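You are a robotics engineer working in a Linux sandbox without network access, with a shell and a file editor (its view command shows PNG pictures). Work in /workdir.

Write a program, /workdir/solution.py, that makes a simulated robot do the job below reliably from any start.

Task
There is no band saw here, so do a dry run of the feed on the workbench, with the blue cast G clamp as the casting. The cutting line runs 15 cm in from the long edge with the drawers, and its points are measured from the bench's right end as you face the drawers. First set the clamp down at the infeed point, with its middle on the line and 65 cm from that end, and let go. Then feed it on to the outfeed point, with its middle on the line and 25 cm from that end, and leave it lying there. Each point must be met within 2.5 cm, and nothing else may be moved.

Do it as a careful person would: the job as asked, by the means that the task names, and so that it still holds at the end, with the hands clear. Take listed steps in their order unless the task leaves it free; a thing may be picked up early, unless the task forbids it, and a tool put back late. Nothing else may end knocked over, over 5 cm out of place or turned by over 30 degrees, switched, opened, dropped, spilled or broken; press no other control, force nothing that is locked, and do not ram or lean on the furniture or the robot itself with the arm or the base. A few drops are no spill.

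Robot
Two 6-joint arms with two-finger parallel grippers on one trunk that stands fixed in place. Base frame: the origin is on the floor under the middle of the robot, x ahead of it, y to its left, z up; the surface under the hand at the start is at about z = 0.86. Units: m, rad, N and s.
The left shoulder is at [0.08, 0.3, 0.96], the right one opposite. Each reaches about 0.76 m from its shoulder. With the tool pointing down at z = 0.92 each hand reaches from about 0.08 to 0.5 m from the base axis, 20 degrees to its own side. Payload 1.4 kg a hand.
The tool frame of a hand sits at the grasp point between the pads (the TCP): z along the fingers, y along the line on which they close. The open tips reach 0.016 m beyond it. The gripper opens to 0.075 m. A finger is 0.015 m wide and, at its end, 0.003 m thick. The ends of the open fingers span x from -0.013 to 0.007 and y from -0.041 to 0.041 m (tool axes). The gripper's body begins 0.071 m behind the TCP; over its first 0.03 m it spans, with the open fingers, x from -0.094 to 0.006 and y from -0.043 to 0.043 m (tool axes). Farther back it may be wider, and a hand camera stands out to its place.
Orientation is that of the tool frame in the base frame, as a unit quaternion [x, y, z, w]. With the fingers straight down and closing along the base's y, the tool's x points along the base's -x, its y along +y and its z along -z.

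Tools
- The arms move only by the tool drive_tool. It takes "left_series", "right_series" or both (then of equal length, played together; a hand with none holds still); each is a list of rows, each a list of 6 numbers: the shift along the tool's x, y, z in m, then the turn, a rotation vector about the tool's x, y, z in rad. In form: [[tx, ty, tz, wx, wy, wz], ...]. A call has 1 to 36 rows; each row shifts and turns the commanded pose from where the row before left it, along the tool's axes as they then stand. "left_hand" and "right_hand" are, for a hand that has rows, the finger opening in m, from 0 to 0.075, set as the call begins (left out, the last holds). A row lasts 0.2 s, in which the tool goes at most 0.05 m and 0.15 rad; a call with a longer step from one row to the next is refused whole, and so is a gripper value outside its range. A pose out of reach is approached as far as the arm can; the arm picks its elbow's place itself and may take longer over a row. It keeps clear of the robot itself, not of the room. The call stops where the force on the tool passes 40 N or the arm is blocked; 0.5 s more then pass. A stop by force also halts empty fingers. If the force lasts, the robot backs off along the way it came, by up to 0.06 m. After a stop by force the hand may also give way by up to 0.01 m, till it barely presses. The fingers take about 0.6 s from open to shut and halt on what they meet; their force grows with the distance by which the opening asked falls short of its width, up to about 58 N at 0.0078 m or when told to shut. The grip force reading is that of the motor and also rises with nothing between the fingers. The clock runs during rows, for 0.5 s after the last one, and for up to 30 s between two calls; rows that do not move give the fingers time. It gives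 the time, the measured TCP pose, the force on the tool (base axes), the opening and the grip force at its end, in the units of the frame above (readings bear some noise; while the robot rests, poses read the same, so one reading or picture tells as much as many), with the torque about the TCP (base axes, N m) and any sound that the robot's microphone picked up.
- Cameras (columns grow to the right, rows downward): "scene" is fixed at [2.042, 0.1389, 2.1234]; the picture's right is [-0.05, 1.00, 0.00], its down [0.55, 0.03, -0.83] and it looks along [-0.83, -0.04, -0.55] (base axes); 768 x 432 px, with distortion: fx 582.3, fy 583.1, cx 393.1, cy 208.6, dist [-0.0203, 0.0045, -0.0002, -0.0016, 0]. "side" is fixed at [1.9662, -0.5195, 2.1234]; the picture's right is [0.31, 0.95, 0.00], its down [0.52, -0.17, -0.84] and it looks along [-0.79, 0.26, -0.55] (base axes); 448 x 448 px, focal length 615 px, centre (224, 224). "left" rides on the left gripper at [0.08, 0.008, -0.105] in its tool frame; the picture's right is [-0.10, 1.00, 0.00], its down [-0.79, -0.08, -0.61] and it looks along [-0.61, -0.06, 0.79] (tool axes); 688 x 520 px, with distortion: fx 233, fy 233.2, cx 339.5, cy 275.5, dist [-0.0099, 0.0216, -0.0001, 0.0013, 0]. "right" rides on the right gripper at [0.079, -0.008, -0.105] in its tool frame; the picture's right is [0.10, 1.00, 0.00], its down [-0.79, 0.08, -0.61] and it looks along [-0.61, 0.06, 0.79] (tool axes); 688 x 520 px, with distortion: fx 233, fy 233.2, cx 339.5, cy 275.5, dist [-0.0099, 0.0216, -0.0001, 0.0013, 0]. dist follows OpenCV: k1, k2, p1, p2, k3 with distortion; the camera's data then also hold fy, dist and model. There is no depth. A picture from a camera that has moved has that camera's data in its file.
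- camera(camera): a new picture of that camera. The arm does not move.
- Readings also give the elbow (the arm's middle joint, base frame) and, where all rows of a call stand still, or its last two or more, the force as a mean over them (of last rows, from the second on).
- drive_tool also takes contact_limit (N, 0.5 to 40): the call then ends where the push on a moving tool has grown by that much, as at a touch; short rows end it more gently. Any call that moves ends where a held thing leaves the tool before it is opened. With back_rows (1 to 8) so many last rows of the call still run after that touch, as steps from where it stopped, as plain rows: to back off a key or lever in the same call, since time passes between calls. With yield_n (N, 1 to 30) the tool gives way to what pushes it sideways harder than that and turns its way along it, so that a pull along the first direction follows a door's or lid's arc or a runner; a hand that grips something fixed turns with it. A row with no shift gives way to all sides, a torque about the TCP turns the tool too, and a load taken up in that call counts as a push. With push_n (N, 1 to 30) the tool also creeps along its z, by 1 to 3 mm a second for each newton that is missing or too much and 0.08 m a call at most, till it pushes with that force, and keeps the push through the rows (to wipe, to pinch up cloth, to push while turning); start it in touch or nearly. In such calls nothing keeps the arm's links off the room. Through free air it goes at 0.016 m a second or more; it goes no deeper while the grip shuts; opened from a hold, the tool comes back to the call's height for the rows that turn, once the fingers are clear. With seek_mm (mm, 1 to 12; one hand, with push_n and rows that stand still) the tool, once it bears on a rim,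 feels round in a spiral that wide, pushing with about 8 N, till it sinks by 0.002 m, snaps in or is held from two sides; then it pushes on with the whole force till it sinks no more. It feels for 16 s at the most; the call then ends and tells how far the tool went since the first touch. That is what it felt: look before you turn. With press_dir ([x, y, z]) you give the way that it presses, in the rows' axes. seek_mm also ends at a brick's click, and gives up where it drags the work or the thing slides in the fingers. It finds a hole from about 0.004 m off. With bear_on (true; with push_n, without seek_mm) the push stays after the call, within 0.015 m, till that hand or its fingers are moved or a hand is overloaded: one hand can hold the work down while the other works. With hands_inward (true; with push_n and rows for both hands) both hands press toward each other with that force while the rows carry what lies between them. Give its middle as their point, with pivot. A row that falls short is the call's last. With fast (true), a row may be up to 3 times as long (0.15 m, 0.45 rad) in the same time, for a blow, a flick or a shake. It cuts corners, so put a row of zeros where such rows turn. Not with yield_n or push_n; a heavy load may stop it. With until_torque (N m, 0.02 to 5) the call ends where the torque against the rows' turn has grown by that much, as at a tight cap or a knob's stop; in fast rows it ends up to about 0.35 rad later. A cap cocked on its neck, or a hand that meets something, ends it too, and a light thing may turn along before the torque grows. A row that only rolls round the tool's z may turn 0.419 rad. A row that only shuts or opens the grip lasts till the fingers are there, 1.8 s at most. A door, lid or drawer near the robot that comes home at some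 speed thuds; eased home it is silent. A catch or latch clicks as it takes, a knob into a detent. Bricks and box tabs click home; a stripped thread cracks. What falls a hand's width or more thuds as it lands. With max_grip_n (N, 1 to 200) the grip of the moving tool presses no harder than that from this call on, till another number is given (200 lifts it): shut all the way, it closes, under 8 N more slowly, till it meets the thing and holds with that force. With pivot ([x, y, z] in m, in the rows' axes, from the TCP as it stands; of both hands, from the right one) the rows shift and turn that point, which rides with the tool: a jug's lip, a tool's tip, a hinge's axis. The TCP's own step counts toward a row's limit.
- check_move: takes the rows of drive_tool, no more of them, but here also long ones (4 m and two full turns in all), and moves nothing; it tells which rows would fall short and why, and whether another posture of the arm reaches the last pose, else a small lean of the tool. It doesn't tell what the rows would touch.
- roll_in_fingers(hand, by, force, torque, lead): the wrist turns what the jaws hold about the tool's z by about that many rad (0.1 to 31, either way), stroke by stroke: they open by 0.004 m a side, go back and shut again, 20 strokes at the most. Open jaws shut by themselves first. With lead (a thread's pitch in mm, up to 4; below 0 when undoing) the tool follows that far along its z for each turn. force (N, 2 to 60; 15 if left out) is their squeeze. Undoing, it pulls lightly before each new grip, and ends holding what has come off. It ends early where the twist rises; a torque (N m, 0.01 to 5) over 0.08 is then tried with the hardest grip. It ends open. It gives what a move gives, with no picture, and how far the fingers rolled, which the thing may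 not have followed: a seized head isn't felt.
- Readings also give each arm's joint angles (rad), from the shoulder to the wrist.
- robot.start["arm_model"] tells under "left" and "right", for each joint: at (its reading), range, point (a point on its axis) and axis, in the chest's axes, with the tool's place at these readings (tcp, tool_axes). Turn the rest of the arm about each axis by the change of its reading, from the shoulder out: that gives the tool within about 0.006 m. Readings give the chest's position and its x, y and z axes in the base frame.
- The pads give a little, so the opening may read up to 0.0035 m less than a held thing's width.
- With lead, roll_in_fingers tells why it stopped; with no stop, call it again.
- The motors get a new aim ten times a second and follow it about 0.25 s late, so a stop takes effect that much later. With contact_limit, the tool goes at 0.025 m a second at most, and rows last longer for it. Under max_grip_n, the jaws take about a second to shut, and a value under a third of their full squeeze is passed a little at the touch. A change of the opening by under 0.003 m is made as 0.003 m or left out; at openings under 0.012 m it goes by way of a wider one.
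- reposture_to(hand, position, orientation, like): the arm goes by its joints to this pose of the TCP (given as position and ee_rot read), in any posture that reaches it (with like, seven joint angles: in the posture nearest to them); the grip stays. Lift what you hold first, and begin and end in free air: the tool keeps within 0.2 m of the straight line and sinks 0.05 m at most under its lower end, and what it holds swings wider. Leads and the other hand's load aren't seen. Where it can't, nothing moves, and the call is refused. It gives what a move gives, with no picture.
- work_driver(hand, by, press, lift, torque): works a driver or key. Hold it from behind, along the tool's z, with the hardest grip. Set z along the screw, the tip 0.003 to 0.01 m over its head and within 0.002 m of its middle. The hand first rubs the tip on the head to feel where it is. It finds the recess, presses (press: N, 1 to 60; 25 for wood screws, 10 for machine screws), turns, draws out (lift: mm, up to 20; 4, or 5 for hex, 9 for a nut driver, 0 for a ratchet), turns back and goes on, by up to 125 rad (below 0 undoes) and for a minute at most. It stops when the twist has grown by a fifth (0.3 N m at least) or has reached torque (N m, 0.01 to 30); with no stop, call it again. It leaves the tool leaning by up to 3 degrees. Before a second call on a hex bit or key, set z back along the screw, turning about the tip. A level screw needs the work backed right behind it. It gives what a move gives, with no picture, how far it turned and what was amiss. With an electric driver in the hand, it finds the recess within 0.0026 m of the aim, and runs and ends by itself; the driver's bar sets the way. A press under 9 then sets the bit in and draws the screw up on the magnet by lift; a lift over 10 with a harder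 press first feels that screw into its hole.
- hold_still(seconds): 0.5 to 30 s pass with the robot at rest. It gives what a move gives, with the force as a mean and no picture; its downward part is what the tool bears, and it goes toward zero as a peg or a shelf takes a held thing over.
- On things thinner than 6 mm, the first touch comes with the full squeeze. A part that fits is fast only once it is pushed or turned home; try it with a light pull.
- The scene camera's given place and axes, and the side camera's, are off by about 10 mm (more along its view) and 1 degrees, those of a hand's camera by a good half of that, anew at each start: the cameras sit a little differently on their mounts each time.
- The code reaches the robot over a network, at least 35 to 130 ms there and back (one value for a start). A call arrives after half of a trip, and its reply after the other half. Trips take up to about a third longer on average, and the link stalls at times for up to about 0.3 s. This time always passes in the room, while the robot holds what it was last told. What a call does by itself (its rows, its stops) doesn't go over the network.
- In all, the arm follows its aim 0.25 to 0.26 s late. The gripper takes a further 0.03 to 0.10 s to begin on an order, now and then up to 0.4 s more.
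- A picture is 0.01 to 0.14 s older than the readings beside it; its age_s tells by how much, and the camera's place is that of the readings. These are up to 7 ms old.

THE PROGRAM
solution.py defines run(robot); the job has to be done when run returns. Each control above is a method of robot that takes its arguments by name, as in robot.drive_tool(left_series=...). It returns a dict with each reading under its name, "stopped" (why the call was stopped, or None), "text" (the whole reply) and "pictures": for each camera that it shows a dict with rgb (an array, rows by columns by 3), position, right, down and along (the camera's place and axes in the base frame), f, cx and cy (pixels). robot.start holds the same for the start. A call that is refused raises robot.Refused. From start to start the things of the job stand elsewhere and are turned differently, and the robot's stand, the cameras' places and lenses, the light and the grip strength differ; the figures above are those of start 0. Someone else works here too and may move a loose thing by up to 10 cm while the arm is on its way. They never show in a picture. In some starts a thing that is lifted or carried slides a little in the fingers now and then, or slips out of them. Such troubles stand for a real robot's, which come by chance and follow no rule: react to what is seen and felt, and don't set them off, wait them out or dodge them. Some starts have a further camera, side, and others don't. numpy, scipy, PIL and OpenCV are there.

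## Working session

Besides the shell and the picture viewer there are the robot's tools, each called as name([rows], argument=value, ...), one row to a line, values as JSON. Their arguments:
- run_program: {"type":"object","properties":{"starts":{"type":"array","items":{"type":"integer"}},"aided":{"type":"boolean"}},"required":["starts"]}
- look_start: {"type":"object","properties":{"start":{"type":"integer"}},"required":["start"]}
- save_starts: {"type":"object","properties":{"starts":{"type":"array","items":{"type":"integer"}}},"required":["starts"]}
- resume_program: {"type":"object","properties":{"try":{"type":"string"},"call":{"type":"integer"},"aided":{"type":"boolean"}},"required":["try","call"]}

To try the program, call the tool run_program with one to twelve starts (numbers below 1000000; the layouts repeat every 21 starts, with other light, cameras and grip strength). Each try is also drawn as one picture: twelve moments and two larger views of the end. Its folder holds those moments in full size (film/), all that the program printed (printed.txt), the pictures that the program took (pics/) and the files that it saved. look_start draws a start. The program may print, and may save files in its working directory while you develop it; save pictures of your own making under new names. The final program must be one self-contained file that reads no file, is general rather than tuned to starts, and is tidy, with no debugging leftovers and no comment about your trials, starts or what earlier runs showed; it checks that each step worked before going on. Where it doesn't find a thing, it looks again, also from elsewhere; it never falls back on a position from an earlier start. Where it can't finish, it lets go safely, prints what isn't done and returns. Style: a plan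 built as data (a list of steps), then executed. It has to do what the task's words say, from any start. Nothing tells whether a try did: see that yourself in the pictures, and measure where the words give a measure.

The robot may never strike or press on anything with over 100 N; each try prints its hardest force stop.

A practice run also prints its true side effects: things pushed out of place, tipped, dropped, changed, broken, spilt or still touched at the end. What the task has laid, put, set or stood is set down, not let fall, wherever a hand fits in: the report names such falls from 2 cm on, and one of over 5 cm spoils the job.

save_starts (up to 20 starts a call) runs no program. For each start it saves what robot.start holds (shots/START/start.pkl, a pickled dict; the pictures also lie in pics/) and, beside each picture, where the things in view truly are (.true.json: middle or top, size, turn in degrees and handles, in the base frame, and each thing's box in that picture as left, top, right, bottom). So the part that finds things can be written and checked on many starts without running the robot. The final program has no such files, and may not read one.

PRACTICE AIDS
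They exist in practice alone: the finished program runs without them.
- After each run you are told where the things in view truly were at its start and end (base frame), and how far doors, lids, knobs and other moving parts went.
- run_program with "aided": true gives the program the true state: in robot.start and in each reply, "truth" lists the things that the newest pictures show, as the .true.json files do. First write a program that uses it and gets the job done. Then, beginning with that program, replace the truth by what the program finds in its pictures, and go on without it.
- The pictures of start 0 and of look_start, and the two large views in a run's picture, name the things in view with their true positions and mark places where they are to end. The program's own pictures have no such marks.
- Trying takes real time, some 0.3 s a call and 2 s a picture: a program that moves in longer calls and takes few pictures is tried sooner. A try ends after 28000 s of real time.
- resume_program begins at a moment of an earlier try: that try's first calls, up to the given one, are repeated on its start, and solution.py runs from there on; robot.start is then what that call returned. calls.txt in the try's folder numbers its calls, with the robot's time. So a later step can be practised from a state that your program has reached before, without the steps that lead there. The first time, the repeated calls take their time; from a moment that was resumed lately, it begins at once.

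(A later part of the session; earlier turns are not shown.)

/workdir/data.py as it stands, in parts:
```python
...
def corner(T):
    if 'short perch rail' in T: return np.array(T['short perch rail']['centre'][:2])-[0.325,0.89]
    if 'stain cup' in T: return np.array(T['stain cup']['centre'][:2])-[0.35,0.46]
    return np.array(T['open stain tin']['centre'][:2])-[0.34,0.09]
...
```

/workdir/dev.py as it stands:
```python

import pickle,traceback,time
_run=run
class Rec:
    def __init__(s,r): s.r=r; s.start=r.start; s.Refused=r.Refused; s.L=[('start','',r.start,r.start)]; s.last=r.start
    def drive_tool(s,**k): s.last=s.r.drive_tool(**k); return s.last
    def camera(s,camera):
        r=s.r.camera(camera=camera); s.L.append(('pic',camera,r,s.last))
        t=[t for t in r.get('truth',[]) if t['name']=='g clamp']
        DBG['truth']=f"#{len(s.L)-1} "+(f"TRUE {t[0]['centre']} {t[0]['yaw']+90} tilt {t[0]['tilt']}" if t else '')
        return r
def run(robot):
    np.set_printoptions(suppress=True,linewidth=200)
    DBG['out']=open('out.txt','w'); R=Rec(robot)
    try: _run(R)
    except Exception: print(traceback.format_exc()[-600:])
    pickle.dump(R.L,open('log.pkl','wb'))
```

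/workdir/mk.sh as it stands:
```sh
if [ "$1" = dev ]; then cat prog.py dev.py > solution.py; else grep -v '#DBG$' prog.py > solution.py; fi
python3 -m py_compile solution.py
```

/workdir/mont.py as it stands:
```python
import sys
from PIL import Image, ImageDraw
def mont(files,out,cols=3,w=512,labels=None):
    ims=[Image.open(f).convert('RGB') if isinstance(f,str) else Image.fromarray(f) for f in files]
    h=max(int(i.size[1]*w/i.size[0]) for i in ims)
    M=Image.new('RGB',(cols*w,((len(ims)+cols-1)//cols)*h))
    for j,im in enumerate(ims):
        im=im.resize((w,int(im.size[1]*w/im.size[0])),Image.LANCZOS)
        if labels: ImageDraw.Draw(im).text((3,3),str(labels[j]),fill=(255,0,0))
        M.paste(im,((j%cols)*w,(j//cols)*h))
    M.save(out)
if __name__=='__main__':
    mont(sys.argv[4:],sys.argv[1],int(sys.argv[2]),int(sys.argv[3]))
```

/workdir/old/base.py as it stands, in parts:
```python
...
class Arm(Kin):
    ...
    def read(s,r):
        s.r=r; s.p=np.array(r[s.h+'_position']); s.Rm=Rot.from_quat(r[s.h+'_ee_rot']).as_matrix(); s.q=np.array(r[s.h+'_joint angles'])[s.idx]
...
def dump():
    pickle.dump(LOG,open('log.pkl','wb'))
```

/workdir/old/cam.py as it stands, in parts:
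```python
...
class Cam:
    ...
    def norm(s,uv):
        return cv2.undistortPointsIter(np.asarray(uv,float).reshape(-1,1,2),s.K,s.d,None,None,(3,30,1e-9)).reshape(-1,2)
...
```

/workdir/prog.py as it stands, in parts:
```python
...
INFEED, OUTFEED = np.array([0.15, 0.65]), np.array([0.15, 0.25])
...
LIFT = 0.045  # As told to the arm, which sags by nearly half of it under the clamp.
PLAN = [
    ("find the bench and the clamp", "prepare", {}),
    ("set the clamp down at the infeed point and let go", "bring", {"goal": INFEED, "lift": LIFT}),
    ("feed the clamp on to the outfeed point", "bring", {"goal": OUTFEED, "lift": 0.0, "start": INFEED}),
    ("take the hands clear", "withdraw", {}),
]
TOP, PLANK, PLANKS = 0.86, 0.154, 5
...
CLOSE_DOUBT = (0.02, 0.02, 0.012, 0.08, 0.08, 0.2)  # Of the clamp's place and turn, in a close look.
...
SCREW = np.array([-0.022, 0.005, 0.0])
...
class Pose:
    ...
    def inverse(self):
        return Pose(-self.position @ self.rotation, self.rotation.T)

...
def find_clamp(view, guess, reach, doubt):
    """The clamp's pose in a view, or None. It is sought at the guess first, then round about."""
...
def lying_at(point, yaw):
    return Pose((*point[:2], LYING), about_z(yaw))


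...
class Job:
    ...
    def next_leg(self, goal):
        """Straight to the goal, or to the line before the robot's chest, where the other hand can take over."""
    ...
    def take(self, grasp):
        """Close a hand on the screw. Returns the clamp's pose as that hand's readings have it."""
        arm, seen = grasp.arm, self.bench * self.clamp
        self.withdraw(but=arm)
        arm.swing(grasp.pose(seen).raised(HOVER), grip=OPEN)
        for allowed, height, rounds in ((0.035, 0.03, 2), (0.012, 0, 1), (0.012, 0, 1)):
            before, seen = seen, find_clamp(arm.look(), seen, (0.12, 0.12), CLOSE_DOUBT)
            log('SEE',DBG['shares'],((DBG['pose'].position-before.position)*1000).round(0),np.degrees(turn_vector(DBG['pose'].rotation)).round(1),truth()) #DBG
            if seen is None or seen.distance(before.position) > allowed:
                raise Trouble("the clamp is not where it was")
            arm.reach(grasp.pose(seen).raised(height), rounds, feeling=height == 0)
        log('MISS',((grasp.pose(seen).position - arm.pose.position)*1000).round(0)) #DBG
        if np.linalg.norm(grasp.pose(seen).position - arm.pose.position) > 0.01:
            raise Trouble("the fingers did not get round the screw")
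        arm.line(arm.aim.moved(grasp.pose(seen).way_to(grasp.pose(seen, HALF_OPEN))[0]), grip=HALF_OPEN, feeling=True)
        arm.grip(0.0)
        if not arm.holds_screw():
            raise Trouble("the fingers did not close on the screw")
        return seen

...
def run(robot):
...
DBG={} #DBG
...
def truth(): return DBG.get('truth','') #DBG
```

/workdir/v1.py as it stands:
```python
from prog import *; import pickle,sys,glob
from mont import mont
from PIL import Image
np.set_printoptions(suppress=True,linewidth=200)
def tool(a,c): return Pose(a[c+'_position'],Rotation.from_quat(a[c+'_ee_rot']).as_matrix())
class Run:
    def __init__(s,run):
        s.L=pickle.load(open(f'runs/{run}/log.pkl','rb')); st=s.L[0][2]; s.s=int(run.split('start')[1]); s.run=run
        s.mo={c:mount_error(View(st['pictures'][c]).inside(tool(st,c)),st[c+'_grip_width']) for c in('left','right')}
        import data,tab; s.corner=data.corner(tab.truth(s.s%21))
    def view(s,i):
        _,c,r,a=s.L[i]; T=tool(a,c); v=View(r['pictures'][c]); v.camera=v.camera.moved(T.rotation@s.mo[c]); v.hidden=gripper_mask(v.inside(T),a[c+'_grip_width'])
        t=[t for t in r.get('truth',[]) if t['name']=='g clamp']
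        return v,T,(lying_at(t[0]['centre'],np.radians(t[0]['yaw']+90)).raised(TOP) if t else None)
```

```bash
cd /workdir && python3 score.py '011_*'; OMP_NUM_THREADS=1 python3 v3.py '011_*' | cut -c1-170;  OMP_NUM_THREADS=1 python3 v2.py '011_*' | head -4; python3 - <<'E'
# displacement events
import glob,re,numpy as np,data,tab
for d in sorted(glob.glob('runs/01[01]_*')):
    s=int(d.split('start')[1]); c0=data.corner(tab.truth(s%21)); last=None
    for l in open(d+'/out.txt'):
        m=re.search(r'TRUE \[(.*?)\] (\S+)',l)
        if not m: continue
        t=np.array(eval(m[1]))[:2]-c0
        if l.startswith('SEE') and last is not None and np.linalg.norm(t-last[0])>0.004: print(d[5:],last[0].round(3),last[1],'->',t.round(3),m[2],'x',round(t[0]+c0[0],3),'y',round(t[1]+c0[1],3),'d',round(np.linalg.norm(t-last[0]),3))
        last=t,m[2]
E
grep -v '^[lr] ' runs/011_start133/out.txt | cut -c1-150 | tail -14; tail -14 runs/011_start133/out.txt | cut -c1-150
```

```text
011_start105 in [9] out [4] locerr 5 amax 0.17 yaw 5.0 F 13 miss 1 legs 4 regfail 0 stops 0
011_start120 in [8] out [3] locerr 4 amax 0.15 yaw 4.0 F 16 miss 2 legs 3 regfail 0 stops 0
011_start127 in [5] out [6] locerr 6 amax 0.21 yaw 5.0 F 16 miss 3 legs 4 regfail 0 stops 0
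011_start131 in [7, 3] out [8] locerr 5 amax 0.2 yaw 3.0 F 15 miss 5 legs 5 regfail 0 stops 0
011_start132 in [5] out [3] locerr 4 amax 0.17 yaw 3.0 F 16 miss 5 legs 5 regfail 0 stops 1
011_start133 in [15, 7] out [13] locerr 5 amax 0.16 yaw 2.0 F 13 miss 3 legs 4 regfail 0 stops 0
011_start135 in [9] out [3] locerr 4 amax 0.15 yaw 3.0 F 17 miss 3 legs 3 regfail 0 stops 0
011_start136 in [9, 7] out [8] locerr 4 amax 0.18 yaw 2.0 F 16 miss 2 legs 5 regfail 0 stops 0
011_start138 in [4] out [2] locerr 3 amax 0.15 yaw 2.0 F 15 miss 2 legs 4 regfail 0 stops 0
011_start139 in [1] out [3] locerr 3 amax 0.15 yaw 3.0 F 17 miss 2 legs 3 regfail 0 stops 0
011_start144 in [5] out [21, 4] locerr 4 amax 0.18 yaw 3.0 F 17 miss 2 legs 5 regfail 0 stops 0
011_start146 in [5] out [7] locerr 4 amax 0.16 yaw 4.0 F 16 miss 6 legs 3 regfail 0 stops 0
53
left 38 [-0.8  3.3] [0.5 1.6] [1.6 6.6]
right 15 [-0.9  1.6] [0.6 1. ] [2.  2.8]
-- bad
-- comb margin
011_start133 16 l [5. 7.] [ 1.  -3.5 -0.5] [158, 263, 355, 221, 65, 7] 46.5 38.2 end (159, 29) 0.001 err [-1.  3.] b 0.43
011_start133 1 l [5. 8.] [ 1.2 -3.5 -0.5] [145, 194, 368, 220, 80, 13] 45.1 36.6 end (146, 27) 0.0 err [-0.  3.] b 0.42
011_start133 11 l [6. 8.] [ 1.  -3.6 -0.5] [157, 264, 346, 223, 69, 8] 48.4 38.5 end (158, 29) 0.003 err [-1.  4.] b 0.65
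011_start133 6 l [6. 8.] [ 1.  -3.6 -0.6] [160, 280, 355, 223, 57, 8] 49.3 38.7 end (161, 27) 0.002 err [-1.  5.] b 0.66
011_start127 1 l [2. 6.] [-0.3 -1.4  0.4] [154, 249, 315, 145, 57, 1] 45.9 34.1 end (155, 29) 0.002 err [-1. -2.] b 0.44
011_start138 1 l [ 3. -2.] [0.5 1.1 0.8] [173, 207, 350, 244, 145, 19] 48.2 35.8 end (173, 24) 0.0 err [-1.  2.] b 0.32
-- end margin
011_start132 25 r [3. 0.] [ 0.3  0.9 -0.1] [130, 159, 430, 258, 130, 98] 51.3 31.2 end (130, 39) 0.001 err [-1.  3.] b 0.26
011_start144 3 r [-2. -2.] [-2.4  0.1  0.1] [162, 132, 413, 266, 208, 127] 52.7 34.3 end (163, 43) 0.0 err [-1.  2.] b 0.24
011_start127 9 l [ 2. -1.] [-0.2 -0.9  0.5] [135, 253, 360, 217, 90, 6] 48.7 35.9 end (135, 30) 0.001 err [-2.  7.] b 0.65
011_start144 23 r [-3. -2.] [-2.4  0.2  0.1] [161, 132, 438, 268, 218, 138] 53.4 34.9 end (162, 34) 0.0 err [-2.  2.] b 0.25
011_start144 1 l [ 0. -0.] [ 1.  -0.3  2.5] [126, 121, 399, 254, 143, 16] 40.8 26.0 end (127, 26) 0.0 err [-1. -1.] b 0.29
011_start136 13 l [-2. -7.] [ 1.4  1.9 -0.3] [176, 287, 351, 240, 94, 13] 48.2 33.9 end (176, 36) 0.011 err [0. 4.] b 0.65
011_start120 6 l [-2. -1.] [ 1.5  0.3 -1.4] [173, 280, 361, 245, 137, 19] 53.6 36.8 end (173, 35) 0.013 err [-0.  4.] b 0.65
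011_start120 11 l [-2. -1.] [ 1.3  0.3 -1.3] [175, 291, 367, 247, 149, 19] 54.8 37.1 end (176, 35) 0.0 err [-1.  3.] b 0.43
177 [0.      0.006   0.01    0.01444]
(0.019, '011_start120', 15, [0.019], array([3., 2., 6.]))
(0.019, '011_start144', 12, [0.019], array([ 3., -2., -1.]))
(0.013, '011_start120', 13, [0.013], array([ 3.,  8., 11.]))
010_start105 [0.139 0.552] -2.0 -> [0.164 0.495] -3.0 x 0.474 y 0.115 d 0.062
010_start106 [0.145 0.657] 6.0 -> [0.102 0.624] 14.0 x 0.512 y 0.244 d 0.054
010_start108 [0.15  0.438] -2.0 -> [0.095 0.436] 2.0 x 0.455 y 0.006 d 0.055
010_start113 [0.213 0.365] 0.0 -> [0.232 0.387] -3.0 x 0.592 y 0.007 d 0.029
010_start113 [0.232 0.387] -3.0 -> [0.258 0.418] -10.0 x 0.618 y 0.038 d 0.04
010_start116 [0.23 0.36] 0.0 -> [0.215 0.444] -1.0 x 0.575 y 0.014 d 0.085
010_start121 [0.205 0.279] 0.0 -> [0.239 0.325] -7.0 x 0.599 y -0.055 d 0.057
010_start124 [0.105 0.454] 0.0 -> [0.168 0.386] -4.0 x 0.578 y 0.006 d 0.093
011_start105 [0.135 0.483] 0.0 -> [0.162 0.539] -5.0 x 0.472 y 0.159 d 0.062
011_start127 [0.214 0.439] 0.0 -> [0.18  0.482] 2.0 x 0.59 y 0.102 d 0.055
011_start131 [0.153 0.644] 1.0 -> [0.204 0.628] -3.0 x 0.564 y 0.198 d 0.053
011_start136 [0.146 0.642] 1.0 -> [0.149 0.583] 1.0 x 0.459 y 0.153 d 0.059
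011_start144 [0.184 0.289] 0.0 -> [0.164 0.235] 3.0 x 0.474 y -0.245 d 0.058
SEE [0.0] [ 2. -1. -1.] [-1.2  9.2  1.5] #13 TRUE [0.459, 0.213, 0.873] 1.0 tilt 0
SEE [0.0] [ 2.  0. -0.] [-2.2  9.1  1.7] #14 TRUE [0.459, 0.213, 0.873] 1.0 tilt 0
MISS [ 1. -0. -0.]
HELD [0.0] [  4. -12.  -2.] #15 TRUE [0.465, 0.008, 0.873] 2.0 tilt 0
REG left [159, 265, 360, 226, 60, 6] 46.3 16.5 [0. 1. 7.] [ 1.  -3.6  1.5] True
LOC [0.0] [0.158 0.428 0.014] 3.3 bench [ 0.331 -0.423  0.86 ] 2.0 #16 TRUE [0.469, -0.005, 0.873] 2.0 tilt 0
LEG ('right', 1, 10, 10) 400 [0.15  0.25  0.014]
SEE [0.022, 0.011] [ -7. -27.  -8.] [ 0.5  7.3 -1.9] #17 TRUE [0.469, -0.005, 0.873] 2.0 tilt 0
SEE [0.0] [ 4. -1.  2.] [-0.1  9.2 -2.1] #18 TRUE [0.469, -0.005, 0.873] 2.0 tilt 0
SEE [0.0] [ 0. -0. -1.] [-0.   9.6 -2. ] #19 TRUE [0.469, -0.005, 0.873] 2.0 tilt 0
MISS [-0.  1.  2.]
HELD [0.007] [-5. -9.  2.] #20 TRUE [0.474, -0.178, 0.874] -1.0 tilt 1
REG right [136, 192, 403, 210, 76, 68] 47.2 29.5 [-1. 20. 10.] [-0.4 -1.2  5.1] True
LOC [inf, 0.0] [0.16  0.246 0.013] -1.0 bench [ 0.333 -0.444  0.86 ] 2.0 #21 TRUE [0.472, -0.186, 0.873] -1.0 tilt 0
MISS [-0.  1.  2.]
r 1 aim [ 0.45  -0.019  0.871] err [-2.  2.  3.] F [-8.4, -5.9, -1.5] w 0.0221 t 101.9 
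r 2 aim [ 0.45  -0.019  0.871] err [-1.  2.  4.] F [-3.0, -2.4, -0.3] w 0.0105 t 103.0 
r 1 aim [ 0.441 -0.017  0.875] err [6. 2. 0.] F [7.9, 4.4, 1.7] w 0.0105 t 103.8 
r 10 aim [ 0.447 -0.194  0.875] err [ 2.  8. -1.] F [4.9, 4.3, -0.1] w 0.0105 t 106.3 
HELD [0.007] [-5. -9.  2.] #20 TRUE [0.474, -0.178, 0.874] -1.0 tilt 1
r 2 aim [ 0.443 -0.203  0.875] err [ 5.  9. -1.] F [5.0, 4.1, -1.4] w 0.0105 t 107.5 
r 1 aim [ 0.447 -0.194  0.874] err [-0.  2.  0.] F [-4.4, -2.0, -0.7] w 0.0105 t 108.4 
r 2 aim [ 0.447 -0.194  0.874] err [2. 1. 2.] F [-3.6, -1.4, -0.7] w 0.0416 t 109.6 
r 5 aim [ 0.447 -0.194  0.943] err [-2. -0. -9.] F [0.3, -1.4, -2.4] w 0.0416 t 111.1 
r 9 aim [ 0.341 -0.123  1.08 ] err [ 2.  3. -2.] F [0.3, 2.0, -1.1] w 0.0 t 113.5 
REG right [136, 192, 403, 210, 76, 68] 47.2 29.5 [-1. 20. 10.] [-0.4 -1.2  5.1] True
LOC [inf, 0.0] [0.16  0.246 0.013] -1.0 bench [ 0.333 -0.444  0.86 ] 2.0 #21 TRUE [0.472, -0.186, 0.873] -1.0 tilt 0
r 16 aim [ 0.28 -0.52  1.  ] err [-2.  1. -0.] F [-4.2, 3.2, -2.6] w 0.0 t 118.5 
```

```bash
cd /workdir && cat > v5.py <<'E'
from prog import *; import pickle,time,sys,data
DBG['out']=open('/dev/null','w'); np.set_printoptions(suppress=True)
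class R: pass
r=R(); r.start=pickle.load(open('shots/1/start.pkl','rb')); j=Job(r); j.bench=Pose([0.41,-0.38,TOP])
for yaw in(0,-18):
  for y in(-0.2,-0.1,-0.05,0,0.05,0.1,0.2):
    out=[]
    for x in(0.62,0.65,0.68,0.70,0.72):
        j.clamp=lying_at((x-0.41,y+0.38),np.radians(yaw)); t=time.time()
        try: g,route=j.next_leg(INFEED); out.append(f"{x}:{g.name[0][0]}{g.name[1:]}>{route[-1].position[1]:.2f} {time.time()-t:.0f}s")
        except Trouble: out.append(f'{x}:NONE {time.time()-t:.0f}s')
    print(yaw,y,' | '.join(out),flush=True)
E
OMP_NUM_THREADS=1 timeout 570 python3 v5.py; python3 - <<'E'
import glob,re,numpy as np
A=[]
for d in sorted(glob.glob('/workdir/runs/0[01][019]_*')):
    if not glob.glob(d+'/out.txt'): continue
    L=[l for l in open(d+'/out.txt') if l[:3] in('SEE','LOC','LEG','REG')]
    for k,l in enumerate(L):
        if l.startswith('SEE') and L[k-1].startswith('LEG'):
            t=lambda l:np.array(eval(re.search(r'TRUE (\[.*?\])',l)[1]))
            if np.linalg.norm(t(l)-t(L[k-2]))<0.003:
                o=np.array(re.match(r'SEE \[.*?\] \[(.*?)\]',l)[1].split(),float); A.append((L[k-3].split()[1] in L[k-1],np.linalg.norm(o[:2])))
for same in(True,False): print(same,np.percentile([a[1] for a in A if a[0]==same],[50,90,100]).round())
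E
```

```text
0 -0.2 0.62:r(1, 30, 15)>0.38 6s | 0.65:r(1, 15, 25)>0.38 7s | 0.68:r(1, 15, 30)>0.38 7s | 0.7:r(1, 10, 35)>0.38 7s | 0.72:r(1, 30, 35)>0.38 7s
0 -0.1 0.62:r(1, 25, 20)>0.38 6s | 0.65:r(1, 30, 25)>0.38 6s | 0.68:r(1, 30, 30)>0.38 6s | 0.7:r(1, 30, 35)>0.38 7s | 0.72:r(1, 25, 40)>0.38 7s
0 -0.05 0.62:r(1, 25, 25)>0.38 6s | 0.65:r(1, 25, 30)>0.38 6s | 0.68:r(1, 30, 35)>0.38 7s | 0.7:r(1, 25, 40)>0.38 7s | 0.72:NONE 6s
0 0 0.62:l(-1, 30, 25)>0.65 5s | 0.65:l(-1, 25, 35)>0.65 6s | 0.68:l(-1, 25, 40)>0.65 7s | 0.7:NONE 6s | 0.72:NONE 6s
0 0.05 0.62:l(-1, 30, 20)>0.65 5s | 0.65:l(-1, 25, 30)>0.65 6s | 0.68:l(-1, 25, 35)>0.65 6s | 0.7:l(-1, 25, 40)>0.65 7s | 0.72:NONE 6s
0 0.1 0.62:l(-1, 25, 20)>0.65 4s | 0.65:l(-1, 25, 25)>0.65 5s | 0.68:l(-1, 30, 30)>0.65 6s | 0.7:l(-1, 25, 35)>0.65 6s | 0.72:l(-1, 25, 40)>0.65 7s
0 0.2 0.62:l(1, -10, 15)>0.65 4s | 0.65:l(1, 0, 25)>0.65 4s | 0.68:l(1, 0, 30)>0.65 5s | 0.7:l(1, 0, 35)>0.65 6s | 0.72:l(-1, 30, 35)>0.65 6s
-18 -0.2 0.62:r(1, 30, 15)>0.38 6s | 0.65:r(1, 25, 20)>0.38 6s | 0.68:r(1, 30, 25)>0.38 6s | 0.7:r(1, 30, 30)>0.38 7s | 0.72:r(1, 30, 35)>0.38 7s
-18 -0.1 0.62:r(1, 30, 15)>0.38 6s | 0.65:r(1, 30, 25)>0.38 6s | 0.68:r(1, 30, 30)>0.38 6s | 0.7:r(1, 30, 35)>0.38 6s | 0.72:r(1, 30, 40)>0.38 7s
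-18 -0.05 0.62:r(1, 30, 20)>0.38 5s | 0.65:r(1, 30, 30)>0.38 6s | 0.68:r(1, 30, 35)>0.38 7s | 0.7:NONE 6s | 0.72:NONE 6s
-18 0 0.62:l(1, -5, 30)>0.65 5s | 0.65:l(1, -10, 35)>0.65 6s | 0.68:l(-1, 25, 40)>0.65 7s | 0.7:NONE 6s | 0.72:NONE 5s
-18 0.05 0.62:l(-1, 0, 30)>0.65 4s | 0.65:l(-1, 0, 35)>0.65 5s | 0.68:l(-1, 0, 40)>0.65 6s | 0.7:NONE 5s | 0.72:NONE 6s
-18 0.1 0.62:l(-1, 0, 25)>0.65 4s | 0.65:l(-1, 0, 30)>0.65 5s | 0.68:l(-1, 5, 35)>0.65 6s | 0.7:l(-1, 0, 40)>0.65 6s | 0.72:NONE 5s
-18 0.2 0.62:l(-1, 0, 20)>0.65 3s | 0.65:l(-1, 0, 25)>0.65 4s | 0.68:l(-1, 0, 30)>0.65 4s | 0.7:l(-1, 0, 35)>0.65 5s | 0.72:l(1, 30, 35)>0.65 6s
True [ 5.  9. 19.]
False [ 7. 17. 28.]
```

```bash
cd /workdir && sed -i 's/((0.035, 0.03, 2), (0.012, 0, 1)/((0.04, 0.03, 2), (0.012, 0, 1)/' prog.py && sh mk.sh dev && cat >> solution.py <<'E'
PLAN[1:1]=[(f"stress {g}","bring",{"goal":np.array(g),"lift":LIFT}) for g in ((0.15,0.33),(0.26,0.33),(0.05,0.38),(0.21,0.17),(0.06,0.73))]
E
```

```text
(no output)
```

run_program(starts=[148,149,154,162], aided=true)

```text
start 148: the program ran to its end; ended at 308 s after 186 calls; force stops 0; side effects: none; picture: runs/012_start148/film.png
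truly, at the start (base frame, m): g clamp middle [0.624, 0.059, 0.873], turned -90.0 degrees; middle bench drawer middle [0.616, 0.42, 0.73], slid to 0.0 (shut 0.0, open 0.33); open stain tin middle [0.75, -0.29, 0.918], turned -90.0 degrees; right bench drawer middle [0.616, -0.04, 0.73], slid to 0.0 (shut 0.0, open 0.33); short perch rail middle [0.735, 0.51, 0.879], turned -89.0 degrees; stain cup middle [0.76, 0.08, 0.896], turned -90.0 degrees
truly, at the end (base frame, m): g clamp middle [0.558, -0.134, 0.873], turned -94.0 degrees; middle bench drawer middle [0.616, 0.42, 0.73], slid to 0.0 (shut 0.0, open 0.33)
truly, parts that move: middle bench drawer slides from 0 (shut) to 330 (open) mm: 0 at the start, 0 to 0 on the way, 0 at the end; right bench drawer slides from 0 (shut) to 330 (open) mm: 0 at the start, 0 to 0 on the way, 0 at the end
Done: find the bench and the clamp.
The clamp lies 11 mm from the point.
Done: stress (0.15, 0.33).
The clamp lies 3 mm from the point.
Done: stress (0.26, 0.33).
The clamp lies 6 mm from the point.
Done: stress (0.05, 0.38).
The clamp lies 6 mm from the point.
Done: stress (0.21, 0.17).
The clamp lies 1 mm from the point.
Done: stress (0.06, 0.73).
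The clamp lies 3 mm from the point.
Done: set the clamp down at the infeed point and let go.
The clamp lies 3 mm from the point.
Done: feed the clamp on to the outfeed point.
Done: take the hands clear.

start 149: the program ran to its end; ended at 309 s after 204 calls; force stops 0; side effects: none; picture: runs/012_start149/film.png
truly, at the start (base frame, m): g clamp middle [0.518, -0.058, 0.873], turned -90.0 degrees; workbench top [0.795, 0.37, 0.86], turned -90.0 degrees; middle bench drawer middle [0.616, 0.37, 0.73], slid to 0.0 (shut 0.0, open 0.33); right bench drawer middle [0.616, -0.09, 0.73], slid to 0.0 (shut 0.0, open 0.33); open stain tin middle [0.75, -0.34, 0.918], turned -90.0 degrees; short perch rail middle [0.735, 0.46, 0.879], turned -89.0 degrees
truly, at the end (base frame, m): g clamp middle [0.56, -0.175, 0.873], turned -92.0 degrees; workbench top [0.795, 0.37, 0.86], turned -90.0 degrees; middle bench drawer middle [0.616, 0.37, 0.73], slid to 0.0 (shut 0.0, open 0.33)
truly, parts that move: middle bench drawer slides from 0 (shut) to 330 (open) mm: 0 at the start, 0 to 0 on the way, 0 at the end; right bench drawer slides from 0 (shut) to 330 (open) mm: 0 at the start, 0 to 0 on the way, 0 at the end
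Done: find the bench and the clamp.
The clamp lies 3 mm from the point.
Done: stress (0.15, 0.33).
The clamp lies 2 mm from the point.
Done: stress (0.26, 0.33).
The clamp lies 9 mm from the point.
Done: stress (0.05, 0.38).
The clamp lies 7 mm from the point.
Done: stress (0.21, 0.17).
The clamp lies 5 mm from the point.
Done: stress (0.06, 0.73).
The clamp lies 6 mm from the point.
Done: set the clamp down at the infeed point and let go.
The clamp lies 6 mm from the point.
Done: feed the clamp on to the outfeed point.
Done: take the hands clear.

start 154: the program ran to its end; ended at 385 s after 263 calls; force stops 0; side effects: none; picture: runs/012_start154/film.png
truly, at the start (base frame, m): g clamp middle [0.37, -0.015, 0.873], turned -90.0 degrees; workbench top [0.695, 0.37, 0.86], turned -90.0 degrees; middle bench drawer middle [0.516, 0.37, 0.73], slid to 0.0 (shut 0.0, open 0.33); open stain tin middle [0.65, -0.34, 0.918], turned -90.0 degrees; short perch rail middle [0.635, 0.46, 0.879], turned -89.0 degrees; right bench drawer middle [0.516, -0.09, 0.73], slid to 0.0 (shut 0.0, open 0.33); red brush middle [0.75, 0.23, 0.865], turned -86.0 degrees; stain cup middle [0.66, 0.03, 0.896], turned -90.0 degrees; stirring stick middle [0.755, -0.155, 0.862], turned 0.0 degrees; sanding block middle [0.785, 0.47, 0.875], turned -96.0 degrees; wide paint brush middle [0.815, 0.22, 0.868], turned -87.0 degrees
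truly, at the end (base frame, m): g clamp middle [0.464, -0.186, 0.873], turned -91.0 degrees; workbench top [0.695, 0.37, 0.86], turned -90.0 degrees; short perch rail middle [0.635, 0.46, 0.879], turned -89.0 degrees; middle bench drawer middle [0.516, 0.37, 0.73], slid to 0.0 (shut 0.0, open 0.33); open stain tin middle [0.65, -0.34, 0.918], turned -90.0 degrees
truly, parts that move: middle bench drawer slides from 0 (shut) to 330 (open) mm: 0 at the start, 0 to 0 on the way, 0 at the end; right bench drawer slides from 0 (shut) to 330 (open) mm: 0 at the start, 0 to 0 on the way, 0 at the end
Done: find the bench and the clamp.
Looking again, as stopped in row 5 (right hand): the held thing left the tool; the commanded pose is now the measured one.
Looking again, as stopped in row 3 (right hand): the held thing left the tool; the commanded pose is now the measured one.
The clamp lies 5 mm from the point.
Done: stress (0.15, 0.33).
Looking again, as stopped in row 3 (right hand): the held thing left the tool; the commanded pose is now the measured one.
The clamp lies 4 mm from the point.
Done: stress (0.26, 0.33).
The clamp lies 3 mm from the point.
Done: stress (0.05, 0.38).
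Looking again, as the clamp is not where it was.
The clamp lies 11 mm from the point.
Done: stress (0.21, 0.17).
Looking again, as stopped in row 3 (left hand): the held thing left the tool; the commanded pose is now the measured one.
The clamp lies 4 mm from the point.
Done: stress (0.06, 0.73).
The clamp lies 5 mm from the point.
Done: set the clamp down at the infeed point and let go.
The clamp lies 5 mm from the point.
Done: feed the clamp on to the outfeed point.
Done: take the hands clear.

start 162: the program ran to its end; ended at 393 s after 252 calls; force stops 0; side effects: none; picture: runs/012_start162/film.png
truly, at the start (base frame, m): g clamp middle [0.555, 0.02, 0.873], turned -90.0 degrees; middle bench drawer middle [0.616, 0.37, 0.73], slid to 0.0 (shut 0.0, open 0.33); right bench drawer middle [0.616, -0.09, 0.73], slid to 0.0 (shut 0.0, open 0.33); open stain tin middle [0.75, -0.34, 0.918], turned -90.0 degrees; short perch rail middle [0.735, 0.46, 0.879], turned -89.0 degrees
truly, at the end (base frame, m): g clamp middle [0.559, -0.179, 0.873], turned -95.0 degrees; middle bench drawer middle [0.616, 0.37, 0.73], slid to 0.0 (shut 0.0, open 0.33)
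truly, parts that move: middle bench drawer slides from 0 (shut) to 330 (open) mm: 0 at the start, 0 to 0 on the way, 0 at the end; right bench drawer slides from 0 (shut) to 330 (open) mm: 0 at the start, 0 to 0 on the way, 0 at the end
Done: find the bench and the clamp.
Looking again, as stopped in row 7 (right hand): the held thing left the tool; the commanded pose is now the measured one.
The clamp lies 1 mm from the point.
Done: stress (0.15, 0.33).
The clamp lies 4 mm from the point.
Done: stress (0.26, 0.33).
Looking again, as stopped in row 3 (right hand): the held thing left the tool; the commanded pose is now the measured one.
The clamp lies 6 mm from the point.
Done: stress (0.05, 0.38).
Looking again, as stopped in row 1 (right hand): the held thing left the tool; the commanded pose is now the measured one.
Looking again, as stopped in row 3 (right hand): the held thing left the tool; the commanded pose is now the measured one.
The clamp lies 4 mm from the point.
Done: stress (0.21, 0.17).
The clamp lies 4 mm from the point.
Done: stress (0.06, 0.73).
The clamp lies 2 mm from the point.
Done: set the clamp down at the infeed point and let go.
The clamp lies 4 mm from the point.
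Done: feed the clamp on to the outfeed point.
Done: take the hands clear.
```

```bash
cd /workdir && python3 score.py '012_*'; for s in 148 162; do grep -E '^(LEG|MISS|HELD|REG.*False)|stopped|short' runs/012_start$s/out.txt | cut -c1-110 | paste -sd'|' | sed 's/|LEG/\nLEG/g' | sed -E 's/TRUE|tilt|aim|stopped in//g' | cut -c1-230; done; grep -h LOC runs/012_*/out.txt | awk '{print $2,$3,$4,$5}' | grep -E 'inf, inf|0\.0[3-9]|0\.[1-9][0-9]*[],] ' | head
```

```text
012_start148 in [5] out [4] locerr 4 amax 0.26 yaw 12.0 F 16 miss 3 legs 9 regfail 0 stops 0
012_start149 in [8] out [5] locerr 4 amax 0.26 yaw 6.0 F 19 miss 3 legs 10 regfail 0 stops 0
012_start154 in [7] out [7] locerr 6 amax 0.26 yaw 13.0 F 17 miss 5 legs 14 regfail 0 stops 4
012_start162 in [4] out [1] locerr 4 amax 0.26 yaw 21.0 F 19 miss 4 legs 13 regfail 0 stops 4
LEG ('left', -1, 25, 25) 2500 [0.15  0.33  0.014]|MISS [-1. -0. -1.]|HELD [0.002] [ 1. -4. -2.] #5  [0.559, -0.042, 0.874] 7.0  1
LEG ('right', 1, 25, 35) 4300 [0.26  0.33  0.014]|MISS [-0.  1.  1.]|HELD [0.006] [-1.  1. -2.] #10  [0.672, -0.056, 0.874] -10.0  2
LEG ('right', 1, 30, 35) 4575 [0.05  0.38  0.014]|MISS [-1. -0. -1.]|HELD [0.007] [-0.  6. -1.] #15  [0.46, -0.01, 0.874] -12.0  2
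LEG ('right', 1, 30, 30) 3600 [0.21  0.17  0.014]|MISS [ 0. -0.  1.]|HELD [0.005] [ 2. -1.  1.] #20  [0.62, -0.217, 0.874] -10.0  5
LEG ('right', 1, 15, 20) inf [0.06  0.38  0.014]|MISS [-0. -0.  0.]|HELD [0.009] [ 1.  1. -2.] #25  [0.467, -0.001, 0.874] -4.0  1
LEG ('left', -1, 10, 10) 400 [0.06  0.73  0.014]|MISS [-1. -1. -2.]|HELD [0.001] [5. 1. 3.] #30  [0.466, 0.347, 0.874] 2.0  2
LEG ('left', -1, 0, 10) 300 [0.15  0.65  0.014]|MISS [-0. -2.  2.]|HELD [0.0] [ 7.  0. -2.] #35  [0.553, 0.265, 0.874] 0.0  1
LEG ('left', -1, 30, 15) 4575 [0.15  0.379 0.014]|MISS [-1.  1. -2.]|HELD [0.057, 0.003] [-3. -7. -3.] #40  [0.562, 0.003, 0.873] 6.0  0
LEG ('right', 1, 30, 15) 1575 [0.15  0.25  0.014]|MISS [-0.  1. -2.]|HELD [0.008] [ -8. -11.   2.] #45  [0.565, -0.121, 0.873] -4.0  0
LEG ('right', 1, 30, 15) 1575 [0.15  0.33  0.014]|MISS [-3.  2. -0.]|r 7  [ 0.539 -0.088  0.927] err [-1. -1. -3.] F [-0.3, 0.7, 0.0] w 0.0 t 34.2  row 7 (right hand)
LEG ('right', 1, 25, 10) 925 [0.15  0.33  0.014]|MISS [-3.  1.  1.]|HELD [0.011] [ 4.  2. -5.] #9  [0.557, -0.104, 0.874] -3.0  1
LEG ('right', 1, 25, 30) 3325 [0.26  0.33  0.014]|MISS [-2. -0.  2.]|HELD [0.0] [ -2.  -2. -12.] #14  [0.674, -0.099, 0.873] -8.0  0
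LEG ('right', 1, 30, 30) 3600 [0.05  0.38  0.014]|MISS [-2. -0.  2.]|r 3  [ 0.65  -0.096  0.938] err [-3.  0.  2.] F [1.4, -0.1, 0.0] w 0.0 t 116.8  row 3 (right hand
LEG ('right', 1, 30, 25) 2775 [0.05  0.38  0.014]|MISS [-2.  0.  2.]|HELD [0.007] [ -9.   3. -10.] #23  [0.47, -0.061, 0.873] -10.0  0
LEG ('right', 1, 30, 20) 2100 [0.21  0.17  0.014]|MISS [-2.  0.  0.]|r 9  [ 0.599 -0.047  0.935] err [-161.   -3.  -10.] F [0.6, 0.7, -0.3] w 0.0 t 174.9  row 1 (righ
LEG ('right', 1, 30, 20) 2100 [0.21  0.17  0.014]|MISS [-2.  1. -1.]|r 3  [ 0.43  -0.058  0.935] err [-4. -2. -6.] F [1.4, 0.0, -1.1] w 0.0 t 198.4  row 3 (right hand
LEG ('right', 1, 30, 20) 2100 [0.21  0.17  0.014]|MISS [-1.  2. -1.]|HELD [0.004] [10.  3. -5.] #36  [0.609, -0.258, 0.873] -6.0  0
LEG ('right', 1, 20, 15) inf [0.06  0.421 0.014]|MISS [-2.  2.  2.]|HELD [0.012] [ 4.  3. -8.] #41  [0.469, -0.022, 0.874] -4.0  4
LEG ('left', -1, 15, 5) 300 [0.06  0.73  0.014]|MISS [-1.  2.  1.]|HELD [0.0] [ 5. -3.  2.] #46  [0.464, 0.297, 0.874] 2.0  4
LEG ('left', -1, 0, 10) 300 [0.15  0.65  0.014]|MISS [-0.  0. -1.]|HELD [0.0] [ 8. -2. -4.] #51  [0.554, 0.217, 0.874] 1.0  2
LEG ('left', -1, 25, 15) inf [0.15  0.433 0.014]|MISS [ 0. -0.  1.]|HELD [0.006] [ -4. -10.  -3.] #56  [0.568, 0.011, 0.873] 5.0  0
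LEG ('right', 1, 30, 15) 1575 [0.15  0.25  0.014]|MISS [-3.  3.  1.]|HELD [0.01] [ -9. -10.  -6.] #61  [0.568, -0.165, 0.873] -4.0  0
[0.033, 0.035, 0.045, 0.028]
[inf, 0.0] [0.05 0.374
[inf, 0.0] [0.056 0.381
[inf, 0.001] [0.061 0.731
[inf, 0.0] [0.053 0.371
[inf, 0.0] [0.064 0.418
[inf, 0.002] [0.059 0.735
[1.921, 0.0] [0.061 0.414
[0.0] [0.095 0.405 0.014]
[inf, 0.0] [0.048 0.382
```

```bash
cd /workdir && cat > v6.py <<'E'
from v1 import *
import re,os
def do(run):
    cv2.setNumThreads(1); R=Run(run); L=open(f'runs/{run}/out.txt').read().split('\n'); out=[]
    for k,l in enumerate(L):
        if l.startswith('LEG'): g=eval(re.search(r'\(.*?\)',l)[0])
        if l.startswith('SEE'): i=int(re.search(r'#(\d+)',l)[1])
        if l.startswith('MISS'):
            m=re.search(r'aim \[(.*?)\] err \[(.*?)\]',L[k+2]); pos=np.array(m[1].split(),float)+np.array(m[2].split(),float)/1000
            v,T,c=R.view(i); p=find_clamp(v,c,(0.12,0.12),CLOSE_DOUBT)
            if p is None: continue
            def depth(T,p):
                q=T.inverse()*p; a=q.position+q.rotation@SCREW; d=q.rotation[:,1]; t=-a[0]/d[0]; return (0.016-(a+t*d)[2])*1000,t*1000
            rest=[]
            for x in L[k+3:]:
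                if x[:3] in('REG','HEL'): break
                rest.append(x)
            slip=[n for n,y in enumerate(rest) if 'left the tool' in y]; lifted=len(rest)>2
            h=f=None
            if x.startswith('HELD'):
                j=int(re.search(r'#(\d+)',x)[1]); v2,T2,c2=R.view(j); p2=find_clamp(v2,c2,(0.12,0.12),CLOSE_DOUBT); f=R.L[j][3][g[0]+'_finger_force']
                h=np.round(depth(T2,p2),1) if p2 else None
            out.append((run[4:],g,np.round(depth(Pose(pos,T.rotation),p),1),h,f,lifted,slip and (slip[0],re.search(r'row \d+',rest[slip[0]])[0])))
    return out
if __name__=='__main__':
    from multiprocessing import Pool
    A=sum(Pool(2).map(do,sorted(os.path.basename(d) for p in sys.argv[1:] for d in glob.glob(f'runs/{p}')),1),[])
    pickle.dump(A,open('v6.pkl','wb'))
    S={a[0] for a in A if a[6]}
    for a in A:
        if a[0] in S and a[5]: print(*a[:5],a[6] or '')
    for name,sel in(('slip',lambda a:a[6]),('ok same starts',lambda a:not a[6] and a[0] in S and a[5]),('ok other',lambda a:a[0] not in S and a[5])):
        D=np.array([a[2][0] for a in A if sel(a)]); F=[a[4] for a in A if sel(a) and a[4]]; print(name,len(D),np.percentile(D,[0,10,50,90,100]).round(1),np.percentile(F,[0,50,100]) if F else '')
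E
OMP_NUM_THREADS=1 python3 v6.py '009_*' '01[012]_*'
```

```text
start86 ('right', 1, 30, 15) [ 7.4 -4.4] [ 7.7 -4.5] 58.8 
start86 ('left', -1, 25, 15) [5.8 3. ] None None (2, 'row 5')
start86 ('left', -1, 25, 15) [6.3 2.8] [5.6 2.6] 59.2 
start86 ('left', -1, 0, 10) [8.9 2.7] [7.6 3. ] 58.6 
start105 ('left', -1, 5, 0) [15.3  4. ] None None (2, 'row 7')
start119 ('right', 1, 20, 10) [ 7.7 -3.8] [ 7.  -3.3] 53.8 
start119 ('left', -1, 20, 10) [8.3 3.9] None None (2, 'row 5')
start119 ('left', -1, 10, 10) [6.9 1.3] None None (0, 'row 3')
start119 ('left', -1, 10, 10) [8.6 2.7] [8.8 2.8] 53.9 
start105 ('left', -1, 0, 0) [11.7  2.4] [11.9  2.6] 57.7 
start132 ('right', 1, 20, 10) [ 4.3 -1.4] [ 4.3 -1.4] 50.9 
start132 ('left', -1, 20, 10) [9.9 3.4] None None (2, 'row 5')
start132 ('left', -1, 10, 10) [8.2 3.6] [8.4 2.6] 51.4 
start154 ('right', 1, 15, 5) [ 7.1 -4.3] None None (1, 'row 5')
start154 ('right', 1, 15, 0) [ 8.1 -2.3] None None (0, 'row 3')
start154 ('right', 1, 10, 5) [ 7.6 -2.6] [ 7.3 -2.5] 51.0 
start154 ('right', 1, 15, 15) [ 5.6 -2.3] None None (0, 'row 3')
start154 ('right', 1, 15, 15) [ 6.1 -2.9] [ 1.8 -2.4] 50.7 
start154 ('right', 1, 15, 15) [-0.9  0.8] [-4.9  1.6] 51.3 
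start154 ('right', 1, 15, 10) [ 5.1 -2.3] [ 4.9 -1.8] 51.0 
start154 ('right', 1, 0, 5) [11.9  0.4] [ 6.3 -0.5] 51.1 
start154 ('left', -1, 5, 0) [8.8 3.4] None None (0, 'row 3')
start154 ('left', -1, 0, 0) [10.3  2. ] [9.6 2. ] 51.2 
start154 ('left', -1, 0, 0) [10.6  1. ] [10.5  1.2] 50.6 
start162 ('right', 1, 30, 15) [ 5.3 -1.7] None None (2, 'row 7')
start162 ('right', 1, 25, 10) [10.  -4.2] [10.1 -5.5] 54.0 
start162 ('right', 1, 25, 30) [ 4.1 -3.7] [ 3.3 -5.4] 53.5 
start162 ('right', 1, 30, 30) [ 5.4 -5.1] None None (0, 'row 3')
start162 ('right', 1, 30, 25) [ 4.5 -2.5] [-6.   2.5] 53.9 
start162 ('right', 1, 30, 20) [ 6.2 -3.6] None None (1, 'row 1')
start162 ('right', 1, 30, 20) [ 7.1 -5.2] None None (0, 'row 3')
start162 ('right', 1, 30, 20) [ 6.2 -4.5] [ 6.9 -4. ] 54.1 
start162 ('right', 1, 20, 15) [ 7.9 -5.5] [ 4.6 -6. ] 53.3 
start162 ('left', -1, 15, 5) [10.   1.3] [7.9 0.4] 54.1 
start162 ('left', -1, 0, 10) [7.8 4.3] [11.1  1. ] 54.1 
slip 13 [ 5.3  5.4  7.1  9.7 15.3] 
ok same starts 22 [-0.9  4.3  7.8 10.6 11.9] [50.6  53.65 59.2 ]
ok other 48 [-4.3  1.3  7.5 10.  12.6] [50.8 58.8 60.4]
```

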